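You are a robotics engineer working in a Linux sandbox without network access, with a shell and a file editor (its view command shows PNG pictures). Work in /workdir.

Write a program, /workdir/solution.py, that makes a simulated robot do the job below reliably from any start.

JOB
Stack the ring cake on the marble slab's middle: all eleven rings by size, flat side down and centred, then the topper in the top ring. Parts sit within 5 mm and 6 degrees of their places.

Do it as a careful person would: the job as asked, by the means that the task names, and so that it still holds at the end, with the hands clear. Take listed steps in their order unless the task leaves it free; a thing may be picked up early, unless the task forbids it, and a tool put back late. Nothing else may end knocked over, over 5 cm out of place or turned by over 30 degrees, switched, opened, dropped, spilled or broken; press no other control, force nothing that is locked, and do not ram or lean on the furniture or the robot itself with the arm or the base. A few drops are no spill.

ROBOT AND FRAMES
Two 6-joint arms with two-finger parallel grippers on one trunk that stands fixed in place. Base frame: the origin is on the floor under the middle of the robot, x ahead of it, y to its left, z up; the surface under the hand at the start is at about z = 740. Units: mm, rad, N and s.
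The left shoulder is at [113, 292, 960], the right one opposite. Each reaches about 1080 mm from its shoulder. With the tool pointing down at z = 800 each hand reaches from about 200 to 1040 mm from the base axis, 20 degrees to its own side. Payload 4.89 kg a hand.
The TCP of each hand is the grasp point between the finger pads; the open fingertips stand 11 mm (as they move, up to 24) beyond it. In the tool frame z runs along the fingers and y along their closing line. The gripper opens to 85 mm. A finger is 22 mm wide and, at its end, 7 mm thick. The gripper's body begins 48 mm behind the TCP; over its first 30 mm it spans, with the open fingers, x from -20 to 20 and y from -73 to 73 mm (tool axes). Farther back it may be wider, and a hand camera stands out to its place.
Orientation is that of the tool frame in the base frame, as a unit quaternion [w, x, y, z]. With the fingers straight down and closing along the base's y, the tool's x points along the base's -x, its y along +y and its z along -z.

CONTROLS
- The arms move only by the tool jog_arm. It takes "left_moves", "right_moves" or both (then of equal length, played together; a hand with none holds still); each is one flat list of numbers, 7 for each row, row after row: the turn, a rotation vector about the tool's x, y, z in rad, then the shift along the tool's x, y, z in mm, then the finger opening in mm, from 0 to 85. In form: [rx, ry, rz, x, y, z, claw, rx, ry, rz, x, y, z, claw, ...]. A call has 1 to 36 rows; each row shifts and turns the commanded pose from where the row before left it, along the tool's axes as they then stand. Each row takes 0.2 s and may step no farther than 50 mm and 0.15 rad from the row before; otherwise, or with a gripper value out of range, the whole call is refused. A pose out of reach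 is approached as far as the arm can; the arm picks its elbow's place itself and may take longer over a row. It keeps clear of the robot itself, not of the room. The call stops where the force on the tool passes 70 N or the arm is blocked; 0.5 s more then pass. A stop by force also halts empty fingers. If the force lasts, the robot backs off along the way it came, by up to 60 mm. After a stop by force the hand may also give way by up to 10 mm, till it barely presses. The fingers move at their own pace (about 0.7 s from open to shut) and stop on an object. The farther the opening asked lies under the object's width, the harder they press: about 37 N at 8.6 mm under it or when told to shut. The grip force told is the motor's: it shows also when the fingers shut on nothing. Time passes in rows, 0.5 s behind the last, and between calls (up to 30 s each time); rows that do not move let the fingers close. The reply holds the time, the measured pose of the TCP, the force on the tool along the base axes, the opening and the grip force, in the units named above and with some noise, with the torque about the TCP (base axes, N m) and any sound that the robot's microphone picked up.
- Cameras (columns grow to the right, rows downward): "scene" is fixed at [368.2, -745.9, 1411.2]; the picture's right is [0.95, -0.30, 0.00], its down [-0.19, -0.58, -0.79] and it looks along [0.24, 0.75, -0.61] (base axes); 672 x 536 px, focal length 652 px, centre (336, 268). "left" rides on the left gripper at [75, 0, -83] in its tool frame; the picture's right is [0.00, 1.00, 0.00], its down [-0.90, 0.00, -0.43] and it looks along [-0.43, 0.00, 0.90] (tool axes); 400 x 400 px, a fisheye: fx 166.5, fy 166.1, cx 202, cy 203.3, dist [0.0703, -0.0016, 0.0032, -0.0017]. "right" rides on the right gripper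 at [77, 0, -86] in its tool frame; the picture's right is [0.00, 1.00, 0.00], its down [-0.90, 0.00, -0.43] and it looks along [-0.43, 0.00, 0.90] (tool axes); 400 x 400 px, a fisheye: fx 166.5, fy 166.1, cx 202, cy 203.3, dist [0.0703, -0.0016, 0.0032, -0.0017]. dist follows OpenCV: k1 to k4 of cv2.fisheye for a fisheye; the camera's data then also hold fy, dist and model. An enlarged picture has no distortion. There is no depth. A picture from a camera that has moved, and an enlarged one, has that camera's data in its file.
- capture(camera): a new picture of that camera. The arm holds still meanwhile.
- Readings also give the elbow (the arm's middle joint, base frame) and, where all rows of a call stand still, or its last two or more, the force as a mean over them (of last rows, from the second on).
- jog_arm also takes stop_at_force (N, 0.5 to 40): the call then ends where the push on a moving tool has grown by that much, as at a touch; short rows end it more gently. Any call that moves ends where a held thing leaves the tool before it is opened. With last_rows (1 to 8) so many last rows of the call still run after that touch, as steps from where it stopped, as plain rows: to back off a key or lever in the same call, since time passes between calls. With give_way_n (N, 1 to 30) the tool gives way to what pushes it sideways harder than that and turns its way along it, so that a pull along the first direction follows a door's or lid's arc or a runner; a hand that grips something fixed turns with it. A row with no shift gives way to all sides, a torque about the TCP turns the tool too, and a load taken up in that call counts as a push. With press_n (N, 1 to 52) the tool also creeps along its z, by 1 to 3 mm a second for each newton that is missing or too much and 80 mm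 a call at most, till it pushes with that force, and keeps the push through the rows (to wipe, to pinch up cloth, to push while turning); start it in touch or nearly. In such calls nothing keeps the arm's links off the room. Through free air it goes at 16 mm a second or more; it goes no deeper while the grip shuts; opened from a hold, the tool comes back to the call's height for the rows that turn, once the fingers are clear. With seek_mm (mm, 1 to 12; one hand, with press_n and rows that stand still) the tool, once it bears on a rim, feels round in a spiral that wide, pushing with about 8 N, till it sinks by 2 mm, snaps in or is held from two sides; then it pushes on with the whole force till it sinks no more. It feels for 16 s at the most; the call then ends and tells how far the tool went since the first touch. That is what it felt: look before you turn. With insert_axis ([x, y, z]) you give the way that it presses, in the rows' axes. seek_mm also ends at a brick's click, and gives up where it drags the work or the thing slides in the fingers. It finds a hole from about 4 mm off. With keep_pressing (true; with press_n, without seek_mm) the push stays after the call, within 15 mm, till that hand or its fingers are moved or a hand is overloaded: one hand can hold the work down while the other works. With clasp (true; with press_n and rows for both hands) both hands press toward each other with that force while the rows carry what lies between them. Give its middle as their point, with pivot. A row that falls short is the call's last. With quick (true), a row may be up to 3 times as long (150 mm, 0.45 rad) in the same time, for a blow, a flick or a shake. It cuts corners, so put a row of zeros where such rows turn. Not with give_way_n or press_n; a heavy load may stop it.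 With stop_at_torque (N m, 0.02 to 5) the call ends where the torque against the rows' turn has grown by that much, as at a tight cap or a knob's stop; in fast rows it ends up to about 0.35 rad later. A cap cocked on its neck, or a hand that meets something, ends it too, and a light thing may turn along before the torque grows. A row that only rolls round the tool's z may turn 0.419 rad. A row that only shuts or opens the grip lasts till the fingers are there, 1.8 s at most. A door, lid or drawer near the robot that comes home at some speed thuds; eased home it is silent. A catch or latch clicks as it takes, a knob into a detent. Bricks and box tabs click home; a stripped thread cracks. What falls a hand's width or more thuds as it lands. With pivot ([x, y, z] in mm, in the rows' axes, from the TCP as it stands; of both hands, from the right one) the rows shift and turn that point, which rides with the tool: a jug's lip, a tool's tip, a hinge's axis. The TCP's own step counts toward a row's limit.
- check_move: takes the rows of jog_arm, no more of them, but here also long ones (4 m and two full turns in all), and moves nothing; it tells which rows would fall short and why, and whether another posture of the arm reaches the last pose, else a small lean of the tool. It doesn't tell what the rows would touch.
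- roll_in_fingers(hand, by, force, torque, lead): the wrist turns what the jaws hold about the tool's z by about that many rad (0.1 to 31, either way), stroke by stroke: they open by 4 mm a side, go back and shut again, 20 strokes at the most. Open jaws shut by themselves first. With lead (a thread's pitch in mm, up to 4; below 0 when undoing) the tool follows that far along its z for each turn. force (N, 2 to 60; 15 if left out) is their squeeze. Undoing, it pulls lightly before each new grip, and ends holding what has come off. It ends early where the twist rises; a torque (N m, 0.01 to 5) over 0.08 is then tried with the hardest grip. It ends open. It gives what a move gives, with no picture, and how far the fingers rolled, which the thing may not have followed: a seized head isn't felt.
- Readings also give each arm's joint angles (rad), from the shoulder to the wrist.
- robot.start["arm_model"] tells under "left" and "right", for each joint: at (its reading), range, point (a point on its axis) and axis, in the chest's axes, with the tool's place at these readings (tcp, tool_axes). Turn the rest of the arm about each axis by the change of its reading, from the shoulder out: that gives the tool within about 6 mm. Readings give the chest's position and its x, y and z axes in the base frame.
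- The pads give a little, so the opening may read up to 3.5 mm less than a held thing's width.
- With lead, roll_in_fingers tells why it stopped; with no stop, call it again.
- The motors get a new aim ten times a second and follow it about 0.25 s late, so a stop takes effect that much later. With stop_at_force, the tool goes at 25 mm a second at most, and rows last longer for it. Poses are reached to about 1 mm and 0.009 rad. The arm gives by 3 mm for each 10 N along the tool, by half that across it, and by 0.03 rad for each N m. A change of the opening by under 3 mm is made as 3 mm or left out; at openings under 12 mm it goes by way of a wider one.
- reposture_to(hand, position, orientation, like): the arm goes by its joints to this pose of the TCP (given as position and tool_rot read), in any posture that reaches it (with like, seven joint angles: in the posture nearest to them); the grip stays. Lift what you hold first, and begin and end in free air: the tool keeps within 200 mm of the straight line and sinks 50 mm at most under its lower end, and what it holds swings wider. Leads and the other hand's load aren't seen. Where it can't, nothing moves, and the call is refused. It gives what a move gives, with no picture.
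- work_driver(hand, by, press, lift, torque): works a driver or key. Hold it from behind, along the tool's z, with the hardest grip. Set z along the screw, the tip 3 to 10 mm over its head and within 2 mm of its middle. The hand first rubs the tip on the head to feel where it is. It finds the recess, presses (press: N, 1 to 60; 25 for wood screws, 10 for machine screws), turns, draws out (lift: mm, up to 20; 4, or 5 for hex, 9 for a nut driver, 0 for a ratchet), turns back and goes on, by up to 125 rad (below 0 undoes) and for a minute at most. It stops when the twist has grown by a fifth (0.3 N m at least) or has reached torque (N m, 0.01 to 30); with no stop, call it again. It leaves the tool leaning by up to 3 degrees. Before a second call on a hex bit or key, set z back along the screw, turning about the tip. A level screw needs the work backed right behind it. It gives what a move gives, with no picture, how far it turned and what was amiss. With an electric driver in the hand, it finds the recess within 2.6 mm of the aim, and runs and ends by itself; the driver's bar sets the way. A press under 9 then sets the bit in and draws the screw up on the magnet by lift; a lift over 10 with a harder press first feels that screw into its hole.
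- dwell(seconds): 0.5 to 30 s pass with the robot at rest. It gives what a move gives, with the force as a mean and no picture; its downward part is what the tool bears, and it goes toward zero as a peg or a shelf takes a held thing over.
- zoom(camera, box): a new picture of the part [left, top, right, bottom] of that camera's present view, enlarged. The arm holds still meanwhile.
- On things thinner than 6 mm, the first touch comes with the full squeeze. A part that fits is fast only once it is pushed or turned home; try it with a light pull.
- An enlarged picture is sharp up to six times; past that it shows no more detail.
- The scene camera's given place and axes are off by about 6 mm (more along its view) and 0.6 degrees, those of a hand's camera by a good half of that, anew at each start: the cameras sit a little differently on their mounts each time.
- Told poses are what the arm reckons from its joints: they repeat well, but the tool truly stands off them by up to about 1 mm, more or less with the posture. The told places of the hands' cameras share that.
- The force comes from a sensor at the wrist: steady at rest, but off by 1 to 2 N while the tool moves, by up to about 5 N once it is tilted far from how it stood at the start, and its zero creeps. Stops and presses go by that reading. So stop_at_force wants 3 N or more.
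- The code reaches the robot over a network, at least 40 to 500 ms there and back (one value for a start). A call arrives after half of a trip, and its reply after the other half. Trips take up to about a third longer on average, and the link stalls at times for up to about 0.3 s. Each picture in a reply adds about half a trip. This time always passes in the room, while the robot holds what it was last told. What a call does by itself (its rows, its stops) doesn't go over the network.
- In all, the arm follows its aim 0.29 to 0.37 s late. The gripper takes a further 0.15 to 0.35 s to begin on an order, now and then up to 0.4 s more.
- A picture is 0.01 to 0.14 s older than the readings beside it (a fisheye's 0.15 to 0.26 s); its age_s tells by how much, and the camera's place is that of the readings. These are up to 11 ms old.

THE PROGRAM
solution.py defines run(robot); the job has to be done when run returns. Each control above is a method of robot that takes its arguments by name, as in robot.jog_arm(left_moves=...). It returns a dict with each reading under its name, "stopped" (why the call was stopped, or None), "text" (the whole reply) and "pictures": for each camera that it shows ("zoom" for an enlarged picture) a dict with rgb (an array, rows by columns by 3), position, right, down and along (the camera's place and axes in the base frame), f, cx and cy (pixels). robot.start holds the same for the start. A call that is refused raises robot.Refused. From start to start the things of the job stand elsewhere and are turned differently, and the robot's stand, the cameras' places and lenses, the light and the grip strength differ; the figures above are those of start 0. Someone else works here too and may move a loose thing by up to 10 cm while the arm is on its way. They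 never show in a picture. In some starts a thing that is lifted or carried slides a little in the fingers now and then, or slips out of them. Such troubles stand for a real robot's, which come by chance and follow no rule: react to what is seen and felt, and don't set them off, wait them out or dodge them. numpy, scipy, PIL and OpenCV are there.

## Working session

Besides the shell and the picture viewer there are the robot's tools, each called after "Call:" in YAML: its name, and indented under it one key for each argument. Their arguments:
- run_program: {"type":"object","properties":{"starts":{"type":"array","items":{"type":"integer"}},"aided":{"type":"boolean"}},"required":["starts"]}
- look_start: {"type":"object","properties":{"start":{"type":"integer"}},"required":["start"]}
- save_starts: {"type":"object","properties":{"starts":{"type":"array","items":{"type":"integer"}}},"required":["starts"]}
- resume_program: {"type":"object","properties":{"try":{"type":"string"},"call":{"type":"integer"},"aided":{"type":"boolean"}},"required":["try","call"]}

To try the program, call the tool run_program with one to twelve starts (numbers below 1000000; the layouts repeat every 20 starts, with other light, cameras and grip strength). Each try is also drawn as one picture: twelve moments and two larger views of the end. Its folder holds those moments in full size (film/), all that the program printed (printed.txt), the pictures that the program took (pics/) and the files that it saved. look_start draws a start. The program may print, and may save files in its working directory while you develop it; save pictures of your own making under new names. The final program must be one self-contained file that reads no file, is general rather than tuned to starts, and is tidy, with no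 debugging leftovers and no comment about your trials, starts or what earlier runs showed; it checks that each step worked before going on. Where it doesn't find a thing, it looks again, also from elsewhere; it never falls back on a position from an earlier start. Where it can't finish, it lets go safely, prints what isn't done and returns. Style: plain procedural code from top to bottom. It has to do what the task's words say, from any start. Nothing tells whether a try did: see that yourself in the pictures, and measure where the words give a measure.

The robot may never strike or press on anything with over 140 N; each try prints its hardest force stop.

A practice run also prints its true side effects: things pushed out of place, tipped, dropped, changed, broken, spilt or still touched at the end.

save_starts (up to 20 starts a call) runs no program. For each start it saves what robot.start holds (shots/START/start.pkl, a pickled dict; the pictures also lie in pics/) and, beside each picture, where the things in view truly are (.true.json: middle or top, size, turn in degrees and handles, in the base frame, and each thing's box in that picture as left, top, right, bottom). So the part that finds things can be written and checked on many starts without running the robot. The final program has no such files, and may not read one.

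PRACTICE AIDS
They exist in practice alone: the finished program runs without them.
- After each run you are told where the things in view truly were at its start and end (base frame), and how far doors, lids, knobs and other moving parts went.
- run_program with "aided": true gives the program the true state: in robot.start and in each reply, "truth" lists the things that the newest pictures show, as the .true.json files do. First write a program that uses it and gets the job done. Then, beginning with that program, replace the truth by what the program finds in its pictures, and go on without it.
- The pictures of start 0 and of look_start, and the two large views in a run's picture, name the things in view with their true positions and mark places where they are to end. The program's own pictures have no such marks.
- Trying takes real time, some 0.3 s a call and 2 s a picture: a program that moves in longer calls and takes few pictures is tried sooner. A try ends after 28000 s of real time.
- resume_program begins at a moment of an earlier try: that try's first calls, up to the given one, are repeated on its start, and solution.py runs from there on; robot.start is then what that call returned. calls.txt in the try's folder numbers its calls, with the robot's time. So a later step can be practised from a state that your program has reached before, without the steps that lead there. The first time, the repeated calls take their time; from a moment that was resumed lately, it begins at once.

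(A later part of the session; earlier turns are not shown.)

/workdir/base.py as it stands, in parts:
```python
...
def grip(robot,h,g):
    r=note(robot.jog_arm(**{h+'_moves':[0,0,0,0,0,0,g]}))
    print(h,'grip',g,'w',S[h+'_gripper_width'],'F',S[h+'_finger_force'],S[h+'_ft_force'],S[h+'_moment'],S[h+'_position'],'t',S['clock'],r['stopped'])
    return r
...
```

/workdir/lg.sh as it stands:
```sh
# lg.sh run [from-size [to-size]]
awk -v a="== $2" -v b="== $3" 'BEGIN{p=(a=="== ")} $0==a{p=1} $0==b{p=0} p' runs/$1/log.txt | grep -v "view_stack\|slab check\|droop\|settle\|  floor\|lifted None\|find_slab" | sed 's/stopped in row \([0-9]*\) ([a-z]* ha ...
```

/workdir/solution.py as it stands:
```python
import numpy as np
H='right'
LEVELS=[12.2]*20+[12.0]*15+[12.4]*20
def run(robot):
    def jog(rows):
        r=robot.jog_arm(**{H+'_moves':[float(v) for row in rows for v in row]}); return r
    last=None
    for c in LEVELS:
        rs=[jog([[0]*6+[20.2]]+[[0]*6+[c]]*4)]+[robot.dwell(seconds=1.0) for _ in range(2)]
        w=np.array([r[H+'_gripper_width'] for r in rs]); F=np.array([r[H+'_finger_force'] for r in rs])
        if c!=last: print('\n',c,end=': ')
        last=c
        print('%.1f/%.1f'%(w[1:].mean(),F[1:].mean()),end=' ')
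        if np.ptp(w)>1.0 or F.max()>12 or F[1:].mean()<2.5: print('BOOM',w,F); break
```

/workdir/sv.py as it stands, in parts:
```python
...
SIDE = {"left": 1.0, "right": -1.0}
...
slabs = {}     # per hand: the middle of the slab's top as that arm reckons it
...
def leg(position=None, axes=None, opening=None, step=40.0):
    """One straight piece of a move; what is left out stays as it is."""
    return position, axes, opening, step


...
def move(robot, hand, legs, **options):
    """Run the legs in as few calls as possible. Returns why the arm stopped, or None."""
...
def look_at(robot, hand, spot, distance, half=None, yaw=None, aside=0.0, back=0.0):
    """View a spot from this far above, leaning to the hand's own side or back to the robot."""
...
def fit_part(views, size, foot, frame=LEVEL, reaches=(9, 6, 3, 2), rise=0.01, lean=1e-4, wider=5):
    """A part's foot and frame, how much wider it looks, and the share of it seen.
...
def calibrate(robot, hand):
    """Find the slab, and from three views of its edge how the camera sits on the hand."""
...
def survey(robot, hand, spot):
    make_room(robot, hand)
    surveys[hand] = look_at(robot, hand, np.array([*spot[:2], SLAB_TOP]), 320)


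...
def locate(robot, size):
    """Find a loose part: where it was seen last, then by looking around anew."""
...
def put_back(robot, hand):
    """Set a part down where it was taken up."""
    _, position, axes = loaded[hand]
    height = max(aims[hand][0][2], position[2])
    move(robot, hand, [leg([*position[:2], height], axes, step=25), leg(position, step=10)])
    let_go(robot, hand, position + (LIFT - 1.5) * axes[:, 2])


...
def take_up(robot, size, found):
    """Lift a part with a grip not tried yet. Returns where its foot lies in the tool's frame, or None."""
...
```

View /tmp/a.png

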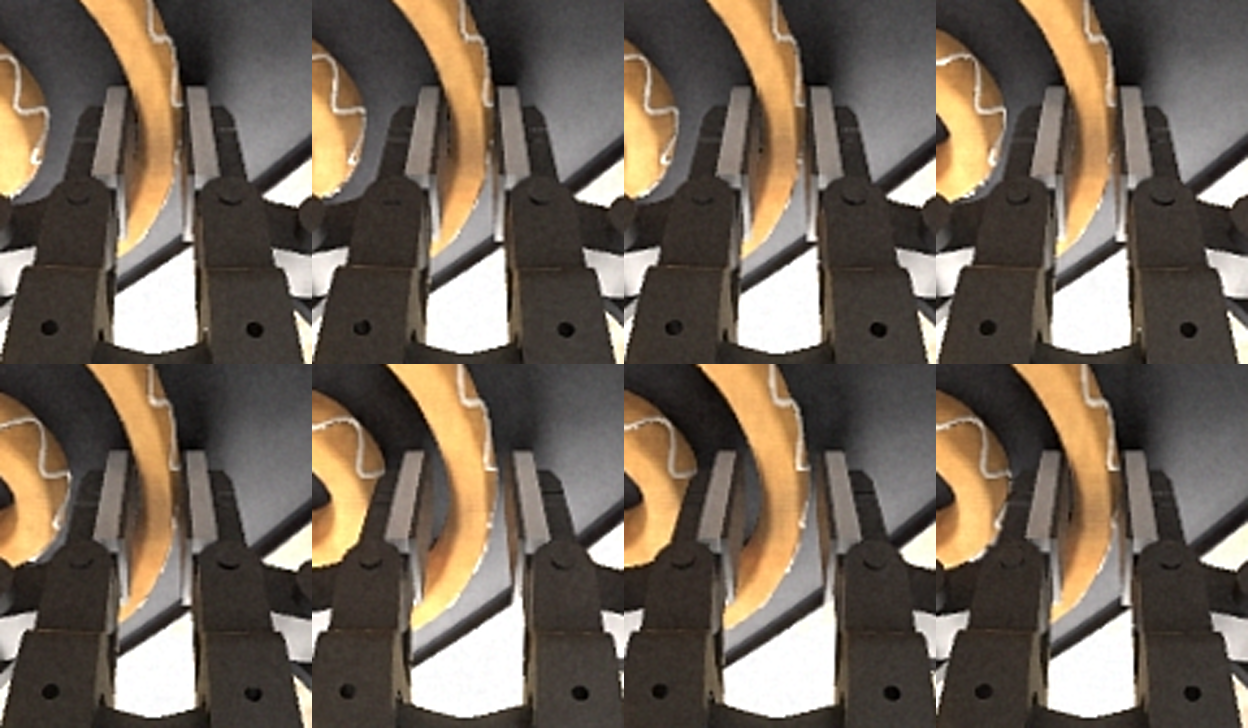

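```bash
cd /workdir && for s in 117 118 119 120 121 122 123 125 126; do echo "$s: $(sh lg.sh 068_start$s 60 | grep -E '==|settle|lifted' | sed 's/  settle //; s/  lifted None/L/' | tr '\n' ' ')"; done; for s in 117 121 125; do echo "$s: $(sh lg.sh 068_start$s 120 70| grep -E '==|settle|lifted' | sed 's/  settle //; s/  lifted None/L/' | tr '\n' ' ')"; done; grep -h "settle" runs/0[4-6]*/log.txt | awk '{print $3}' | tr -d F | sort -n | awk '{a[NR]=$1} END{print a[1],a[int(NR*.1)],a[int(NR*.5)],a[int(NR*.9)],a[int(NR*.98)],a[NR],NR}'
```

```text
117: == 60 == 50 == 36 
118: == 60 == 50 == 36 
119: == 60 == 50 == 36 
120: == 60 == 50 == 36 
121: == 60 == 50 == 36 
122: == 60 == 50 == 36 
123: == 60 == 50 == 36 
125: == 60 == 50 == 36 
126: == 60 == 50  lifted LEFT1 w46.1 F0.6 == 36 
117: == 120 == 110 == 100 == 90 == 80 
121: == 120 == 110 == 100 == 90 == 80 
125: == 120 == 110 == 100 == 90 == 80 
0.1 0.8 1.9 2.9 3.6 11.6 105
```

```bash
cd /workdir && f(){ awk "/^== $2/,/^== $3/" runs/068_start$1/log.txt | grep -E '==|settle|lifted|  over' | sed 's/  settle //; s/  lifted None/L/; s/  over None \(w[^ ]* F[^ ]*\).*/O \1/; s/[wF]//g' | tr '\n' '|'; }; for s in 117 118 119 120 121 122 123 125 126; do echo "$s: $(f $s 60 999)"; done; for s in 117 121 125; do echo "$s: $(f $s 120 60)"; done
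```

```text
117: == 60|54.1 1.8|L 54.1 2.1|O 54.1 1.9|== 50|45.5 0.8|L 45.5 1.2|O 45.5 1.3|== 36|35.1 1.7|L 35.1 2.0|O 35.1 1.8|
118: == 60|54.4 2.0|L 54.1 1.7|O 54.1 1.3|== 50|45.6 1.3|L 45.6 1.2|O 45.6 1.1|== 36|35.5 1.8|L 35.5 2.1|O 35.5 1.5|
119: == 60|54.0 2.3|L 54.0 1.4|O 54.0 1.0|== 50|46.0 2.0|L 46.0 1.2|O 46.0 1.0|== 36|35.2 3.1|35.2 3.3|L 35.2 3.6|O 35.2 3.4|
120: == 60|54.0 2.1|L 54.0 1.8|O 54.0 1.8|== 50|45.6 1.6|L 45.2 0.8|O 45.2 1.3|== 36|35.6 2.9|L 35.6 2.4|O 35.6 2.3|
121: == 60|54.1 2.8|L 53.6 2.4|O 53.6 2.4|== 50|45.6 2.5|L 45.1 1.9|O 45.1 2.0|== 36|35.2 2.1|L 35.2 2.2|O 35.2 2.3|
122: == 60|54.1 2.6|L 54.1 2.6|O 54.1 1.5|== 50|45.4 0.9|45.4 1.7|L 45.4 0.9|O 45.4 1.0|== 36|35.5 3.6|35.5 3.7|L 35.5 3.7|O 35.5 3.4|
123: == 60|54.0 2.5|L 54.0 1.2|O 54.0 1.2|== 50|45.5 1.8|45.5 1.5|L 45.5 1.3|O 45.5 1.5|== 36|35.1 1.6|L 35.1 2.2|O 35.1 1.8|
125: == 60|54.4 1.5|L 54.4 1.7|O 54.4 1.6|== 50|45.5 1.4|45.5 2.0|L 45.5 1.4|O 45.5 0.5|== 36|35.6 2.0|L 35.6 1.8|O 35.6 1.6|
126: == 60|54.5 2.5|54.5 2.1|L 54.0 2.0|O 54.0 1.8|== 50|39.1 11.6|45.1 0.1|46.1 0.7|46.1 0.4|46.1 0.1|46.1 0.9|  lifted stopped in ro 1 (left hand): the held thing left the tool; the commanded pose is no the measured one 46.1 0.6|45.1 1.1|L 45.1 1.2|O 45.1 0.5|== 36|35.5 3.3|L 35.5 3.6|O 35.5 3.7|
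117: == 120|L 80.3 0.0|O 80.3 0.0|== 110|L 69.7 0.1|O 69.7 0.1|== 100|L 58.8 0.1|O 58.8 0.1|== 90|L 48.4 0.0|O 48.4 0.0|== 80|L 37.7 0.1|O 37.7 0.0|== 70|L 25.5 0.0|O 25.5 0.0|== 60|
121: == 120|L 79.5 0.2|O 79.5 0.1|== 110|L 69.6 0.0|O 69.6 0.1|== 100|L 58.9 0.1|O 58.9 0.1|== 90|L 48.3 0.0|O 48.3 0.0|== 80|L 37.1 0.0|O 37.1 0.2|== 70|L 25.9 0.0|O 25.9 0.0|== 60|
125: == 120|L 79.9 0.1|O 79.9 0.1|== 110|L 70.0 0.1|O 68.8 0.0|L 69.7 0.1|O 69.7 0.2|== 100|L 58.0 0.0|O 58.0 0.2|== 90|L 48.8 0.0|O 48.8 0.1|== 80|L 38.0 0.0|O 37.6 0.0|== 70|L 26.5 0.2|O 26.5 0.2|== 60|
```

```bash
cd /workdir && cat > exp_free.py <<'E'
import numpy as np
H='right'
def run(robot):
    def jog(rows):
        return robot.jog_arm(**{H+'_moves':[float(v) for row in rows for v in row]})
    def s(r): return '%.1f/%.1f'%(r[H+'_gripper_width'],r[H+'_finger_force'])
    def go(c):
        r=jog([[0]*6+[c]]); t=r['clock']; return '%.1f: %s %s'%(c,s(r),s(robot.dwell(seconds=1.0)))
    for seq in ([20.2,13,20.2,13,20.2,13,20.2,13,20.2,13],[30,13,40,13,60,13,17,13,16.2,13],[12.5,13,14,15,14,12,11.5,11,8,5,2,0],[20,19,18,17,19,21,23,25]):
        print(' | '.join(go(c) for c in seq))
E
cp exp_free.py solution.py
```

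```text
(no output)
```

Call:
run_program:
  starts: [124,125]
  aided: true

```text
start 124: the program ran to its end; ended at 131 s after 80 calls; force stops 0; side effects: none; picture: runs/077_start124/film.png
truly, at the start (base frame, mm): marble cake slab middle [549.0, 81.0, 749.0], turned -100.0 degrees; cake ring middle [700.0, 439.0, 752.0], turned 90.0 degrees; cake ring middle [698.0, -271.0, 752.0], turned 130.0 degrees; cake ring middle [576.0, 309.0, 752.0], turned 170.0 degrees; cake ring middle [568.0, -131.0, 752.0], turned -150.0 degrees; cake ring middle [714.0, -121.0, 752.0], turned -110.0 degrees; cake ring middle [723.0, 289.0, 752.0], turned -70.0 degrees; cake ring middle [563.0, -305.0, 752.0], turned -30.0 degrees; cake ring middle [552.0, 495.0, 752.0], turned -11.0 degrees; cake ring middle [700.0, 439.0, 752.0], turned 50.0 degrees; cake ring middle [698.0, -271.0, 752.0], turned 90.0 degrees; cake ring middle [576.0, 309.0, 752.0], turned 130.0 degrees; chocolate topper middle [513.0, -221.0, 765.0], turned 90.0 degrees; grey baking sheet middle [642.0, 379.0, 744.0], turned -90.0 degrees; black baking sheet middle [638.0, -205.0, 744.0], turned -90.0 degrees
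truly, at the end (base frame, mm): marble cake slab middle [549.0, 81.0, 749.0], turned -100.0 degrees; cake ring middle [700.0, 439.0, 752.0], turned 90.0 degrees; cake ring middle [698.0, -271.0, 752.0], turned 130.0 degrees; cake ring middle [576.0, 309.0, 752.0], turned 170.0 degrees; cake ring middle [568.0, -131.0, 752.0], turned -150.0 degrees; cake ring middle [714.0, -121.0, 752.0], turned -110.0 degrees; cake ring middle [723.0, 289.0, 752.0], turned -70.0 degrees; cake ring middle [563.0, -305.0, 752.0], turned -30.0 degrees; cake ring middle [552.0, 495.0, 752.0], turned -11.0 degrees; cake ring middle [700.0, 439.0, 752.0], turned 50.0 degrees; cake ring middle [698.0, -271.0, 752.0], turned 90.0 degrees; cake ring middle [576.0, 309.0, 752.0], turned 130.0 degrees; chocolate topper middle [513.0, -221.0, 765.0], turned 90.0 degrees; grey baking sheet middle [642.0, 379.0, 744.0], turned -90.0 degrees; black baking sheet middle [638.0, -205.0, 744.0], turned -90.0 degrees
20.2: 20.8/0.0 20.8/0.1 | 13.0: 12.7/0.1 12.7/0.0 | 20.2: 20.8/0.1 20.8/0.0 | 13.0: 12.7/0.2 12.7/0.2 | 20.2: 20.8/0.1 20.8/0.0 | 13.0: 12.7/0.0 12.7/0.0 | 20.2: 20.8/0.0 20.8/0.0 | 13.0: 12.7/0.0 12.7/0.0 | 20.2: 20.8/0.0 20.8/0.1 | 13.0: 12.7/0.1 12.7/0.0
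30.0: 29.7/0.1 29.7/0.1 | 13.0: 12.7/0.1 12.7/0.0 | 40.0: 39.7/0.0 39.7/0.1 | 13.0: 12.7/0.1 12.7/0.1 | 60.0: 60.5/0.1 60.5/0.1 | 13.0: 13.2/0.1 13.2/0.1 | 17.0: 17.3/0.0 17.3/0.1 | 13.0: 13.2/0.0 13.2/0.0 | 16.2: 15.9/0.1 15.9/0.0 | 13.0: 13.2/0.1 13.2/0.1
12.5: 13.2/0.0 13.2/0.0 | 13.0: 13.2/0.1 13.2/0.1 | 14.0: 13.2/0.0 13.2/0.0 | 15.0: 15.9/0.0 15.9/0.1 | 14.0: 13.2/0.0 13.2/0.1 | 12.0: 13.2/0.2 13.2/0.0 | 11.5: 13.2/0.0 13.2/0.0 | 11.0: 10.8/0.0 10.8/0.2 | 8.0: 7.3/0.1 7.3/0.0 | 5.0: 4.9/0.1 4.9/0.1 | 2.0: 1.6/0.1 1.6/0.0 | 0.0: 0.0/33.2 0.0/33.4
20.0: 20.0/0.1 20.0/0.1 | 19.0: 20.0/0.1 20.0/0.0 | 18.0: 16.7/0.0 16.7/0.0 | 17.0: 16.7/0.0 16.7/0.0 | 19.0: 20.0/0.1 20.0/0.1 | 21.0: 20.0/0.1 20.0/0.0 | 23.0: 22.7/0.0 22.7/0.1 | 25.0: 25.9/0.0 25.9/0.0

start 125: the program ran to its end; ended at 123 s after 80 calls; force stops 0; side effects: none; picture: runs/077_start125/film.png
truly, at the start (base frame, mm): marble cake slab middle [592.0, -10.0, 749.0], turned -90.0 degrees; cake ring middle [746.0, 325.0, 752.0], turned 90.0 degrees; cake ring middle [743.0, -375.0, 752.0], turned 128.0 degrees; cake ring middle [622.0, 195.0, 752.0], turned 170.0 degrees; cake ring middle [619.0, -230.0, 752.0], turned -152.0 degrees; cake ring middle [765.0, -226.0, 752.0], turned -112.0 degrees; cake ring middle [770.0, 175.0, 752.0], turned -70.0 degrees; cake ring middle [607.0, -404.0, 752.0], turned -32.0 degrees; cake ring middle [600.0, 355.0, 752.0], turned 10.0 degrees; cake ring middle [746.0, 325.0, 752.0], turned 50.0 degrees; cake ring middle [743.0, -375.0, 752.0], turned 88.0 degrees; cake ring middle [622.0, 195.0, 752.0], turned 130.0 degrees; chocolate topper middle [560.0, -318.0, 765.0], turned 88.0 degrees; grey baking sheet middle [688.0, 265.0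, 744.0], turned -90.0 degrees; black baking sheet middle [686.0, -307.0, 744.0], turned -92.0 degrees
truly, at the end (base frame, mm): marble cake slab middle [592.0, -10.0, 749.0], turned -90.0 degrees; cake ring middle [746.0, 325.0, 752.0], turned 90.0 degrees; cake ring middle [743.0, -375.0, 752.0], turned 128.0 degrees; cake ring middle [622.0, 195.0, 752.0], turned 170.0 degrees; cake ring middle [619.0, -230.0, 752.0], turned -152.0 degrees; cake ring middle [765.0, -226.0, 752.0], turned -112.0 degrees; cake ring middle [770.0, 175.0, 752.0], turned -70.0 degrees; cake ring middle [607.0, -404.0, 752.0], turned -32.0 degrees; cake ring middle [600.0, 355.0, 752.0], turned 10.0 degrees; cake ring middle [746.0, 325.0, 752.0], turned 50.0 degrees; cake ring middle [743.0, -375.0, 752.0], turned 88.0 degrees; cake ring middle [622.0, 195.0, 752.0], turned 130.0 degrees; chocolate topper middle [560.0, -318.0, 765.0], turned 88.0 degrees; grey baking sheet middle [688.0, 265.0, 744.0], turned -90.0 degrees; black baking sheet middle [686.0, -307.0, 744.0], turned -92.0 degrees
20.2: 20.0/0.1 20.0/0.1 | 13.0: 12.8/0.0 12.8/0.1 | 20.2: 20.0/0.1 20.0/0.0 | 13.0: 12.8/0.0 12.8/0.0 | 20.2: 20.0/0.0 20.0/0.1 | 13.0: 12.8/0.1 12.8/0.1 | 20.2: 20.0/0.0 20.0/0.1 | 13.0: 12.8/0.0 12.8/0.0 | 20.2: 20.0/0.0 20.0/0.1 | 13.0: 12.8/0.0 12.8/0.0
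30.0: 30.1/0.0 30.1/0.0 | 13.0: 12.8/0.0 12.8/0.0 | 40.0: 40.0/0.2 40.0/0.1 | 13.0: 12.8/0.1 12.8/0.0 | 60.0: 60.5/0.1 60.5/0.1 | 13.0: 13.1/0.0 13.1/0.2 | 17.0: 17.3/0.2 17.3/0.0 | 13.0: 13.1/0.0 13.1/0.0 | 16.2: 16.0/0.0 16.0/0.1 | 13.0: 13.1/0.1 13.1/0.0
12.5: 13.1/0.1 13.1/0.1 | 13.0: 13.1/0.2 13.1/0.2 | 14.0: 13.1/0.1 13.1/0.1 | 15.0: 13.1/0.0 13.1/0.1 | 14.0: 13.1/0.0 13.1/0.1 | 12.0: 13.1/0.0 13.1/0.1 | 11.5: 13.1/0.0 13.1/0.1 | 11.0: 11.2/0.2 11.2/0.1 | 8.0: 7.9/0.1 7.9/0.1 | 5.0: 5.2/0.0 5.2/0.1 | 2.0: 1.3/0.0 1.3/0.0 | 0.0: 0.0/16.2 0.0/16.1
20.0: 20.0/0.1 20.0/0.1 | 19.0: 20.0/0.1 20.0/0.0 | 18.0: 16.7/0.0 16.7/0.1 | 17.0: 16.7/0.2 16.7/0.1 | 19.0: 20.0/0.2 20.0/0.0 | 21.0: 20.0/0.1 20.0/0.1 | 23.0: 22.9/0.1 22.9/0.0 | 25.0: 25.9/0.0 25.9/0.1
```

```bash
cd /workdir && cat > exp_sq2.py <<'E'
import numpy as np
H='right'
def run(robot):
    def jog(rows):
        return robot.jog_arm(**{H+'_moves':[float(v) for row in rows for v in row]})
    def s(r): return '%.1f/%.1f'%(r[H+'_gripper_width'],r[H+'_finger_force'])
    c=12.8
    for k in (1,2,3,4,6):
        out=[]
        for rep in range(6):
            jog([[0]*6+[20.2]])
            r=jog([[0,0,0,0,0,0.01*(-1)**rep,c]]*k)
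            out.append(s(r)+' '+s(robot.dwell(seconds=0.5))+' '+s(robot.dwell(seconds=2.0)))
        print(k,' | '.join(out))
E
cp exp_sq2.py solution.py
```

```text
(no output)
```

Call:
resume_program:
  try: "068_start124"
  call: 61

```text
start 124: the program ran to its end; ended at 360 s after 120 calls; force stops 0; side effects: cake ring1 broken; cake ring1 is still touched; picture: runs/078_start124/film.png
truly, at the start (base frame, mm): marble cake slab middle [549.0, 81.0, 749.0], turned -100.0 degrees; cake ring middle [700.0, 439.0, 752.0], turned 90.0 degrees; cake ring middle [698.0, -271.0, 752.0], turned 130.0 degrees; cake ring middle [576.0, 309.0, 752.0], turned 170.0 degrees; cake ring middle [568.0, -131.0, 752.0], turned -150.0 degrees; cake ring middle [714.0, -121.0, 752.0], turned -110.0 degrees; cake ring middle [723.0, 289.0, 752.0], turned -70.0 degrees; cake ring middle [563.0, -305.0, 752.0], turned -30.0 degrees; cake ring middle [552.0, 495.0, 752.0], turned -11.0 degrees; cake ring middle [700.0, 439.0, 752.0], turned 50.0 degrees; cake ring middle [698.0, -271.0, 752.0], turned 90.0 degrees; cake ring middle [576.0, 309.0, 752.0], turned 130.0 degrees; chocolate topper middle [513.0, -221.0, 765.0], turned 90.0 degrees; grey baking sheet middle [642.0, 379.0, 744.0], turned -90.0 degrees; black baking sheet middle [638.0, -205.0, 744.0], turned -90.0 degrees
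truly, at the end (base frame, mm): marble cake slab middle [549.0, 81.0, 749.0], turned -100.0 degrees; cake ring middle [548.0, 80.0, 766.0], turned 91.0 degrees; cake ring middle [698.0, -270.0, 752.0], turned 130.0 degrees; cake ring middle [576.0, 309.0, 752.0], turned 170.0 degrees; cake ring middle [568.0, -131.0, 752.0], turned -150.0 degrees; cake ring middle [714.0, -121.0, 752.0], turned -110.0 degrees; cake ring middle [723.0, 289.0, 752.0], turned -70.0 degrees; cake ring middle [563.0, -305.0, 752.0], turned -30.0 degrees; cake ring middle [552.0, 495.0, 752.0], turned -11.0 degrees; cake ring middle [700.0, 439.0, 752.0], turned 50.0 degrees; cake ring middle [703.0, -264.0, 752.0], turned 87.0 degrees; cake ring middle [576.0, 309.0, 752.0], turned 130.0 degrees; chocolate topper middle [513.0, -221.0, 765.0], turned 90.0 degrees; black baking sheet middle [638.0, -205.0, 744.0], turned -90.0 degrees; grey baking sheet middle [642.0, 379.0, 744.0], turned -90.0 degrees; ring cake leaflet middle [930.0, 80.0, 873.0], turned -89.0 degrees
1 14.0/6.9 14.0/6.5 14.0/7.1 | 14.9/14.3 14.0/6.2 14.0/5.3 | 14.9/13.4 14.0/6.6 14.0/7.0 | 14.9/14.3 14.0/5.8 14.0/5.6 | 14.9/13.4 14.0/6.0 14.0/6.3 | 14.9/13.3 14.0/6.3 14.0/6.3
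2 14.0/6.2 14.0/5.6 14.0/5.9 | 14.0/5.5 14.0/5.7 14.0/5.6 | 14.0/5.8 14.0/5.7 14.0/6.2 | 14.0/7.1 14.0/6.3 14.0/7.1 | 14.3/11.5 14.0/6.3 14.0/6.2 | 14.3/12.3 14.0/6.3 14.0/7.0
3 14.0/5.9 14.0/6.0 14.0/6.0 | 14.0/5.6 14.0/5.5 14.0/5.8 | 14.0/6.5 14.0/6.6 14.0/5.7 | 14.0/6.2 14.0/6.1 14.0/6.5 | 14.0/11.0 14.0/6.7 14.0/6.8 | 14.0/6.5 14.0/6.3 14.0/5.7
4 14.0/5.9 14.0/6.0 14.0/6.0 | 14.0/5.9 14.0/6.0 14.0/5.8 | 13.5/3.6 22.7/0.0 13.5/3.4 | 14.0/4.9 13.5/3.3 13.2/2.5 | 13.2/5.9 12.7/4.3 12.7/4.2 | 13.5/3.9 13.5/2.4 13.5/1.8
6 16.5/1.6 13.2/2.1 13.2/1.5 | 22.7/0.0 13.2/3.2 13.2/1.6 | 14.0/2.9 13.5/2.4 13.2/1.1 | 22.7/0.0 13.5/1.4 13.5/0.6 | 13.2/2.9 13.2/2.0 13.2/1.6 | 14.0/3.5 13.2/2.6 13.2/0.9
```

```bash
cd /workdir && sed -n 90,96p runs/068_start125/calls.txt && cat > exp_sq2.py <<'E'
import numpy as np
H='right'
def run(robot):
    def jog(rows):
        return robot.jog_arm(**{H+'_moves':[float(v) for row in rows for v in row]})
    def s(r): return '%.1f/%.1f'%(r[H+'_gripper_width'],r[H+'_finger_force'])
    for c in (14.8,14.4,14.0,13.0,12.2):
      for k in (1,2):
        out=[]
        for rep in range(4):
            jog([[0]*6+[20.2]])
            r=jog([[0,0,0,0,0,0.01*(-1)**rep,c]]*k)
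            out.append(s(r)+' '+s(robot.dwell(seconds=0.5))+' '+s(robot.dwell(seconds=2.0)))
        print(c,k,' | '.join(out))
E
cp exp_sq2.py solution.py
```

```text
90 168.8 s capture
91 169.9 s jog_arm
92 173.0 s jog_arm
93 174.6 s jog_arm
94 176.8 s jog_arm
95 177.9 s dwell
96 179.1 s dwell
```

Call:
resume_program:
  try: "068_start125"
  call: 93

```text
start 125: the program ran to its end; ended at 439 s after 160 calls; force stops 0; side effects: cake ring1 is still touched; picture: runs/079_start125/film.png
truly, at the start (base frame, mm): marble cake slab middle [592.0, -10.0, 749.0], turned -90.0 degrees; cake ring middle [746.0, 325.0, 752.0], turned 90.0 degrees; cake ring middle [743.0, -375.0, 752.0], turned 128.0 degrees; cake ring middle [622.0, 195.0, 752.0], turned 170.0 degrees; cake ring middle [619.0, -230.0, 752.0], turned -152.0 degrees; cake ring middle [765.0, -226.0, 752.0], turned -112.0 degrees; cake ring middle [770.0, 175.0, 752.0], turned -70.0 degrees; cake ring middle [607.0, -404.0, 752.0], turned -32.0 degrees; cake ring middle [600.0, 355.0, 752.0], turned 10.0 degrees; cake ring middle [746.0, 325.0, 752.0], turned 50.0 degrees; cake ring middle [743.0, -375.0, 752.0], turned 88.0 degrees; cake ring middle [622.0, 195.0, 752.0], turned 130.0 degrees; chocolate topper middle [560.0, -318.0, 765.0], turned 88.0 degrees; grey baking sheet middle [688.0, 265.0, 744.0], turned -90.0 degrees; black baking sheet middle [686.0, -307.0, 744.0], turned -92.0 degrees
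truly, at the end (base frame, mm): marble cake slab middle [592.0, -10.0, 749.0], turned -90.0 degrees; cake ring middle [590.0, -10.0, 766.0], turned 88.0 degrees; cake ring middle [745.0, -375.0, 752.0], turned 128.0 degrees; cake ring middle [622.0, 195.0, 752.0], turned 170.0 degrees; cake ring middle [619.0, -230.0, 752.0], turned -152.0 degrees; cake ring middle [765.0, -225.0, 752.0], turned -112.0 degrees; cake ring middle [770.0, 175.0, 752.0], turned -70.0 degrees; cake ring middle [607.0, -404.0, 752.0], turned -32.0 degrees; cake ring middle [600.0, 355.0, 752.0], turned 10.0 degrees; cake ring middle [744.0, 326.0, 752.0], turned 50.0 degrees; cake ring middle [744.0, -375.0, 752.0], turned 88.0 degrees; cake ring middle [622.0, 195.0, 752.0], turned 130.0 degrees; chocolate topper middle [560.0, -318.0, 765.0], turned 88.0 degrees; black baking sheet middle [686.0, -307.0, 744.0], turned -92.0 degrees; grey baking sheet middle [688.0, 265.0, 744.0], turned -90.0 degrees; ring cake leaflet middle [979.0, 5.0, 873.0], turned -88.0 degrees
14.8 1 16.4/3.6 16.0/3.2 15.7/2.1 | 16.4/3.9 16.0/2.1 15.7/2.4 | 16.4/3.8 16.0/2.5 15.7/2.0 | 16.4/4.0 16.0/2.8 15.7/2.4
14.8 2 16.4/3.7 15.7/2.8 15.7/2.3 | 16.0/3.6 15.7/2.1 15.7/1.8 | 16.4/3.5 15.7/2.1 15.7/2.0 | 16.0/3.5 15.7/2.6 15.7/1.9
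14.4 1 16.4/5.1 15.7/3.8 15.1/2.3 | 16.4/4.8 15.7/3.6 15.1/2.2 | 16.4/4.2 15.7/3.0 15.7/2.0 | 16.4/3.6 15.7/2.7 15.7/2.4
14.4 2 16.0/5.0 15.7/3.4 15.1/2.3 | 16.0/3.9 15.7/2.6 15.1/1.9 | 16.0/3.4 15.7/3.0 15.7/2.3 | 16.0/2.9 15.7/2.7 15.7/2.3
14.0 1 16.0/5.0 15.7/3.5 15.1/2.6 | 16.4/5.0 15.7/3.4 15.1/2.2 | 16.4/4.6 15.7/3.9 15.1/2.9 | 16.0/4.3 15.7/3.5 15.1/2.8
14.0 2 16.0/4.1 15.7/3.3 15.1/2.1 | 16.0/4.8 15.7/3.4 15.1/2.7 | 16.0/5.2 15.7/3.7 15.1/2.3 | 16.0/4.8 15.7/3.5 15.1/2.9
13.0 1 16.0/6.7 15.1/4.6 14.8/3.6 | 16.0/6.8 15.1/4.6 14.8/3.7 | 16.0/6.5 15.1/4.5 14.8/4.0 | 16.0/6.2 15.1/4.6 14.8/3.9
13.0 2 16.0/6.0 15.1/4.0 14.8/4.0 | 16.0/6.0 15.1/4.6 14.8/3.4 | 15.7/6.1 14.8/4.9 14.8/3.2 | 16.0/5.8 15.1/4.9 14.8/3.7
12.2 1 15.7/8.2 14.8/5.9 14.4/5.2 | 15.7/8.4 14.8/6.4 14.4/5.0 | 15.7/8.1 14.8/6.7 14.4/4.6 | 15.7/8.4 14.8/6.2 14.4/5.2
12.2 2 15.7/7.7 14.4/5.8 14.4/5.1 | 15.1/7.4 14.4/5.7 14.4/5.0 | 15.7/7.6 14.4/5.7 14.4/4.8 | 15.7/7.9 14.4/5.5 14.4/5.2
```

```bash
cd /workdir && tail -2 runs/078_start124/calls.txt && cat > exp_sq2.py <<'E'
import numpy as np
H='right'
def run(robot):
    def jog(rows):
        return robot.jog_arm(**{H+'_moves':[float(v) for row in rows for v in row]})
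    def s(r): return '%.1f/%.1f%s'%(r[H+'_gripper_width'],r[H+'_finger_force'],'!'+r['stopped'].split()[3] if r['stopped'] else '')
    for name,a,b in (('same',12.8,12.8),('up',12.8,14.0),('down',12.8,11.6),('same',12.8,12.8)):
        out=[]
        for rep in range(12):
            jog([[0]*6+[20.2]])
            r=jog([[0,0,0,0,0,0.1*(-1)**i,a if i<2 else b] for i in range(4)])
            o=[s(r)]
            for _ in range(3): o.append(s(jog([[0,0,0,0,0,0.01,b]])))
            out.append(' '.join(o))
        print(name,' | '.join(out))
E
cp exp_sq2.py solution.py
```

```text
180 357.2 s dwell
181 359.9 s dwell
```

Call:
resume_program:
  try: "078_start124"
  call: 181

```text
start 124: the program ran to its end; ended at 708 s after 240 calls; force stops 0; side effects: cake ring1 broken; cake ring1 is still touched; picture: runs/080_start124/film.png
truly, at the start (base frame, mm): marble cake slab middle [549.0, 81.0, 749.0], turned -100.0 degrees; cake ring middle [700.0, 439.0, 752.0], turned 90.0 degrees; cake ring middle [698.0, -271.0, 752.0], turned 130.0 degrees; cake ring middle [576.0, 309.0, 752.0], turned 170.0 degrees; cake ring middle [568.0, -131.0, 752.0], turned -150.0 degrees; cake ring middle [714.0, -121.0, 752.0], turned -110.0 degrees; cake ring middle [723.0, 289.0, 752.0], turned -70.0 degrees; cake ring middle [563.0, -305.0, 752.0], turned -30.0 degrees; cake ring middle [552.0, 495.0, 752.0], turned -11.0 degrees; cake ring middle [700.0, 439.0, 752.0], turned 50.0 degrees; cake ring middle [698.0, -271.0, 752.0], turned 90.0 degrees; cake ring middle [576.0, 309.0, 752.0], turned 130.0 degrees; chocolate topper middle [513.0, -221.0, 765.0], turned 90.0 degrees; grey baking sheet middle [642.0, 379.0, 744.0], turned -90.0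 degrees; black baking sheet middle [638.0, -205.0, 744.0], turned -90.0 degrees
truly, at the end (base frame, mm): marble cake slab middle [549.0, 81.0, 749.0], turned -100.0 degrees; cake ring middle [548.0, 80.0, 766.0], turned 91.0 degrees; cake ring middle [698.0, -270.0, 752.0], turned 130.0 degrees; cake ring middle [576.0, 309.0, 752.0], turned 170.0 degrees; cake ring middle [568.0, -131.0, 752.0], turned -150.0 degrees; cake ring middle [714.0, -121.0, 752.0], turned -110.0 degrees; cake ring middle [723.0, 289.0, 752.0], turned -70.0 degrees; cake ring middle [563.0, -305.0, 752.0], turned -30.0 degrees; cake ring middle [552.0, 495.0, 752.0], turned -11.0 degrees; cake ring middle [700.0, 439.0, 752.0], turned 50.0 degrees; cake ring middle [702.0, -264.0, 752.0], turned 88.0 degrees; cake ring middle [576.0, 309.0, 752.0], turned 130.0 degrees; chocolate topper middle [513.0, -221.0, 765.0], turned 90.0 degrees; black baking sheet middle [638.0, -205.0, 744.0], turned -90.0 degrees; grey baking sheet middle [642.0, 379.0, 744.0], turned -90.0 degrees; ring cake leaflet middle [930.0, 80.0, 873.0], turned -89.0 degrees
same 15.9/1.3!4 13.5/2.0 13.2/1.0 13.2/1.3 | 16.7/1.7!4 13.5/1.5 13.5/1.3 13.2/1.6 | 22.4/0.8!4 13.2/2.4 13.2/2.3 13.2/1.9 | 22.7/0.1!4 22.7/0.1 13.5/3.9 13.2/2.7 | 22.7/0.1!4 13.5/1.9 13.5/0.8 13.5/1.0 | 13.2/2.8 13.2/1.7 13.2/2.5 13.2/1.7 | 22.7/0.0!4 14.0/4.3 13.2/2.7 13.2/1.8 | 15.7/1.5!4 13.5/2.1 13.5/1.3 13.5/0.9 | 13.2/3.1 13.2/1.9 12.7/1.6 12.7/2.3 | 19.7/1.6!4 13.5/1.9 13.5/1.2 13.5/2.3 | 13.2/2.5 13.2/2.0 13.2/2.1 13.2/1.8 | 22.7/0.0!4 14.0/2.4 13.5/0.6 13.5/0.8
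up 13.2/3.1 13.2/2.1 13.2/1.8 13.2/1.4 | 14.3/0.1 14.3/0.1 14.3/0.1 14.3/0.1 | 13.2/3.3 13.2/2.5 13.2/2.1 13.2/1.6 | 12.7/5.8 15.1/0.0 15.1/0.1 15.1/0.0 | 14.3/0.3 14.3/0.7 14.3/0.5 14.3/0.2 | 14.3/0.3 14.3/0.4 14.3/0.1 14.3/0.3 | 12.7/5.6 15.1/0.0 15.1/0.1 15.1/0.0 | 14.3/0.6 14.3/0.3 14.0/0.8 14.3/0.6 | 14.3/0.1 14.3/0.1 14.3/0.0 14.3/0.0 | 13.2/3.3 13.2/1.6 13.2/2.1 13.2/2.0 | 14.3/0.3 14.3/0.3 14.3/0.4 14.3/0.2 | 14.3/0.5 14.3/0.9 14.3/0.6 14.3/0.5
down 12.4/4.2 21.3/0.2 21.6/0.0!1 12.7/4.4 | 12.4/6.5 11.9/4.2 11.9/4.5 11.9/3.9 | 12.4/6.6 11.9/4.6 11.9/4.4 11.9/4.3 | 12.4/6.7 11.9/4.5 11.9/4.0 11.6/3.7 | 12.4/6.7 11.9/4.8 11.6/4.2 11.9/4.6 | 12.4/6.5 11.9/4.4 11.6/3.8 11.6/4.1 | 12.4/6.1 11.9/4.4 11.9/4.2 11.6/4.0 | 12.4/6.1 11.9/5.0 11.9/4.7 11.9/4.6 | 12.4/6.4 11.9/4.7 11.9/4.9 11.9/4.8 | 12.4/6.1 11.9/4.2 11.9/4.4 11.6/4.5 | 12.4/6.7 11.9/4.8 11.6/5.0 11.6/4.4 | 11.9/6.0 11.9/4.4 11.9/4.1 11.9/4.6
same 13.2/1.5 13.2/1.6 13.2/1.2 13.2/1.2 | 13.5/1.3 13.2/1.2 13.2/1.1 13.2/0.6 | 13.5/1.0 13.5/1.0 13.5/0.4 13.5/0.4 | 13.2/2.4 12.7/1.7 12.7/1.8 12.7/2.2 | 13.2/1.3 13.2/1.7 13.2/1.3 13.2/1.4 | 13.5/1.0 13.2/0.6 13.2/0.4 13.2/1.1 | 13.2/2.7 12.7/1.1 12.7/1.6 12.7/1.3 | 13.2/2.1 13.2/1.7 13.2/0.4 13.2/1.4 | 13.5/1.4 13.2/0.9 13.2/0.9 13.2/1.0 | 13.5/1.0 13.5/0.6 13.5/0.8 13.5/0.5 | 13.2/2.5 12.7/2.0 12.7/1.6 12.7/1.2 | 13.2/1.8 13.2/1.3 13.2/0.8 13.2/1.0
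```

```bash
cd /workdir && cat mk.sh && cat > exp_lv.py <<'E'

LEVEL_FOR = {150: 12.4, 140: 12.4, 130: 12.4}
CYCLES = 5
NOW = {}
def squeeze(robot, hand, grip):
    c = LEVEL_FOR[NOW['size']]
    for i in range(CYCLES):
        move(robot, hand, [leg(opening=grip["near"]), leg(opening=c)])
        rs = [dict(readings)] + [robot.dwell(seconds=0.5) for _ in range(6)]
        w = np.array([r[hand + '_gripper_width'] for r in rs]); F = np.array([r[hand + '_finger_force'] for r in rs])
        boom = np.ptp(w[1:]) > 1.0 or F[1:].max() > 12 or w.max() > 16.5 or F[0] > 20
        log('  cycle', NOW['size'], c, w, F)
        print('%.1f/%.1f%s' % (w[-3:].mean(), F[-3:].mean(), '!' * int(boom)), end=' ')
        if boom: break
def build_cake(robot):
    for hand in ("right", "left"):
        move(robot, hand, [leg(opening=0.0)]); r = robot.dwell(seconds=1.0); print(r[hand + '_finger_force'], end=' ')
        calibrate(robot, hand)
        survey(robot, hand, slabs[hand][:2] + (40, SIDE[hand] * 290))
    for size in (150, 140, 130):
        NOW['size'] = size; print('\n', size, end=': ')
        found = locate(robot, size); hand = found[0]['hand']
        held = take_up(robot, size, found)
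        print('held' if held is not None else 'NOT', end=' ')
        if held is not None: put_back(robot, hand)
        view = look_at(robot, hand, found[1], 216, 80)
        print('wider %.1f' % (fit_part([view], size, found[1])[2] - fit_part([found[0]], size, found[1])[2]), end='')
    print()
E
sh mk.sh && cat exp_lv.py >> solution.py && python3 -m py_compile solution.py
```

```text
cd /workdir; cat src/[a-y]_*.py > sv.py; cat src/*_*.py > solution.py; python3 -m py_compile solution.py
```

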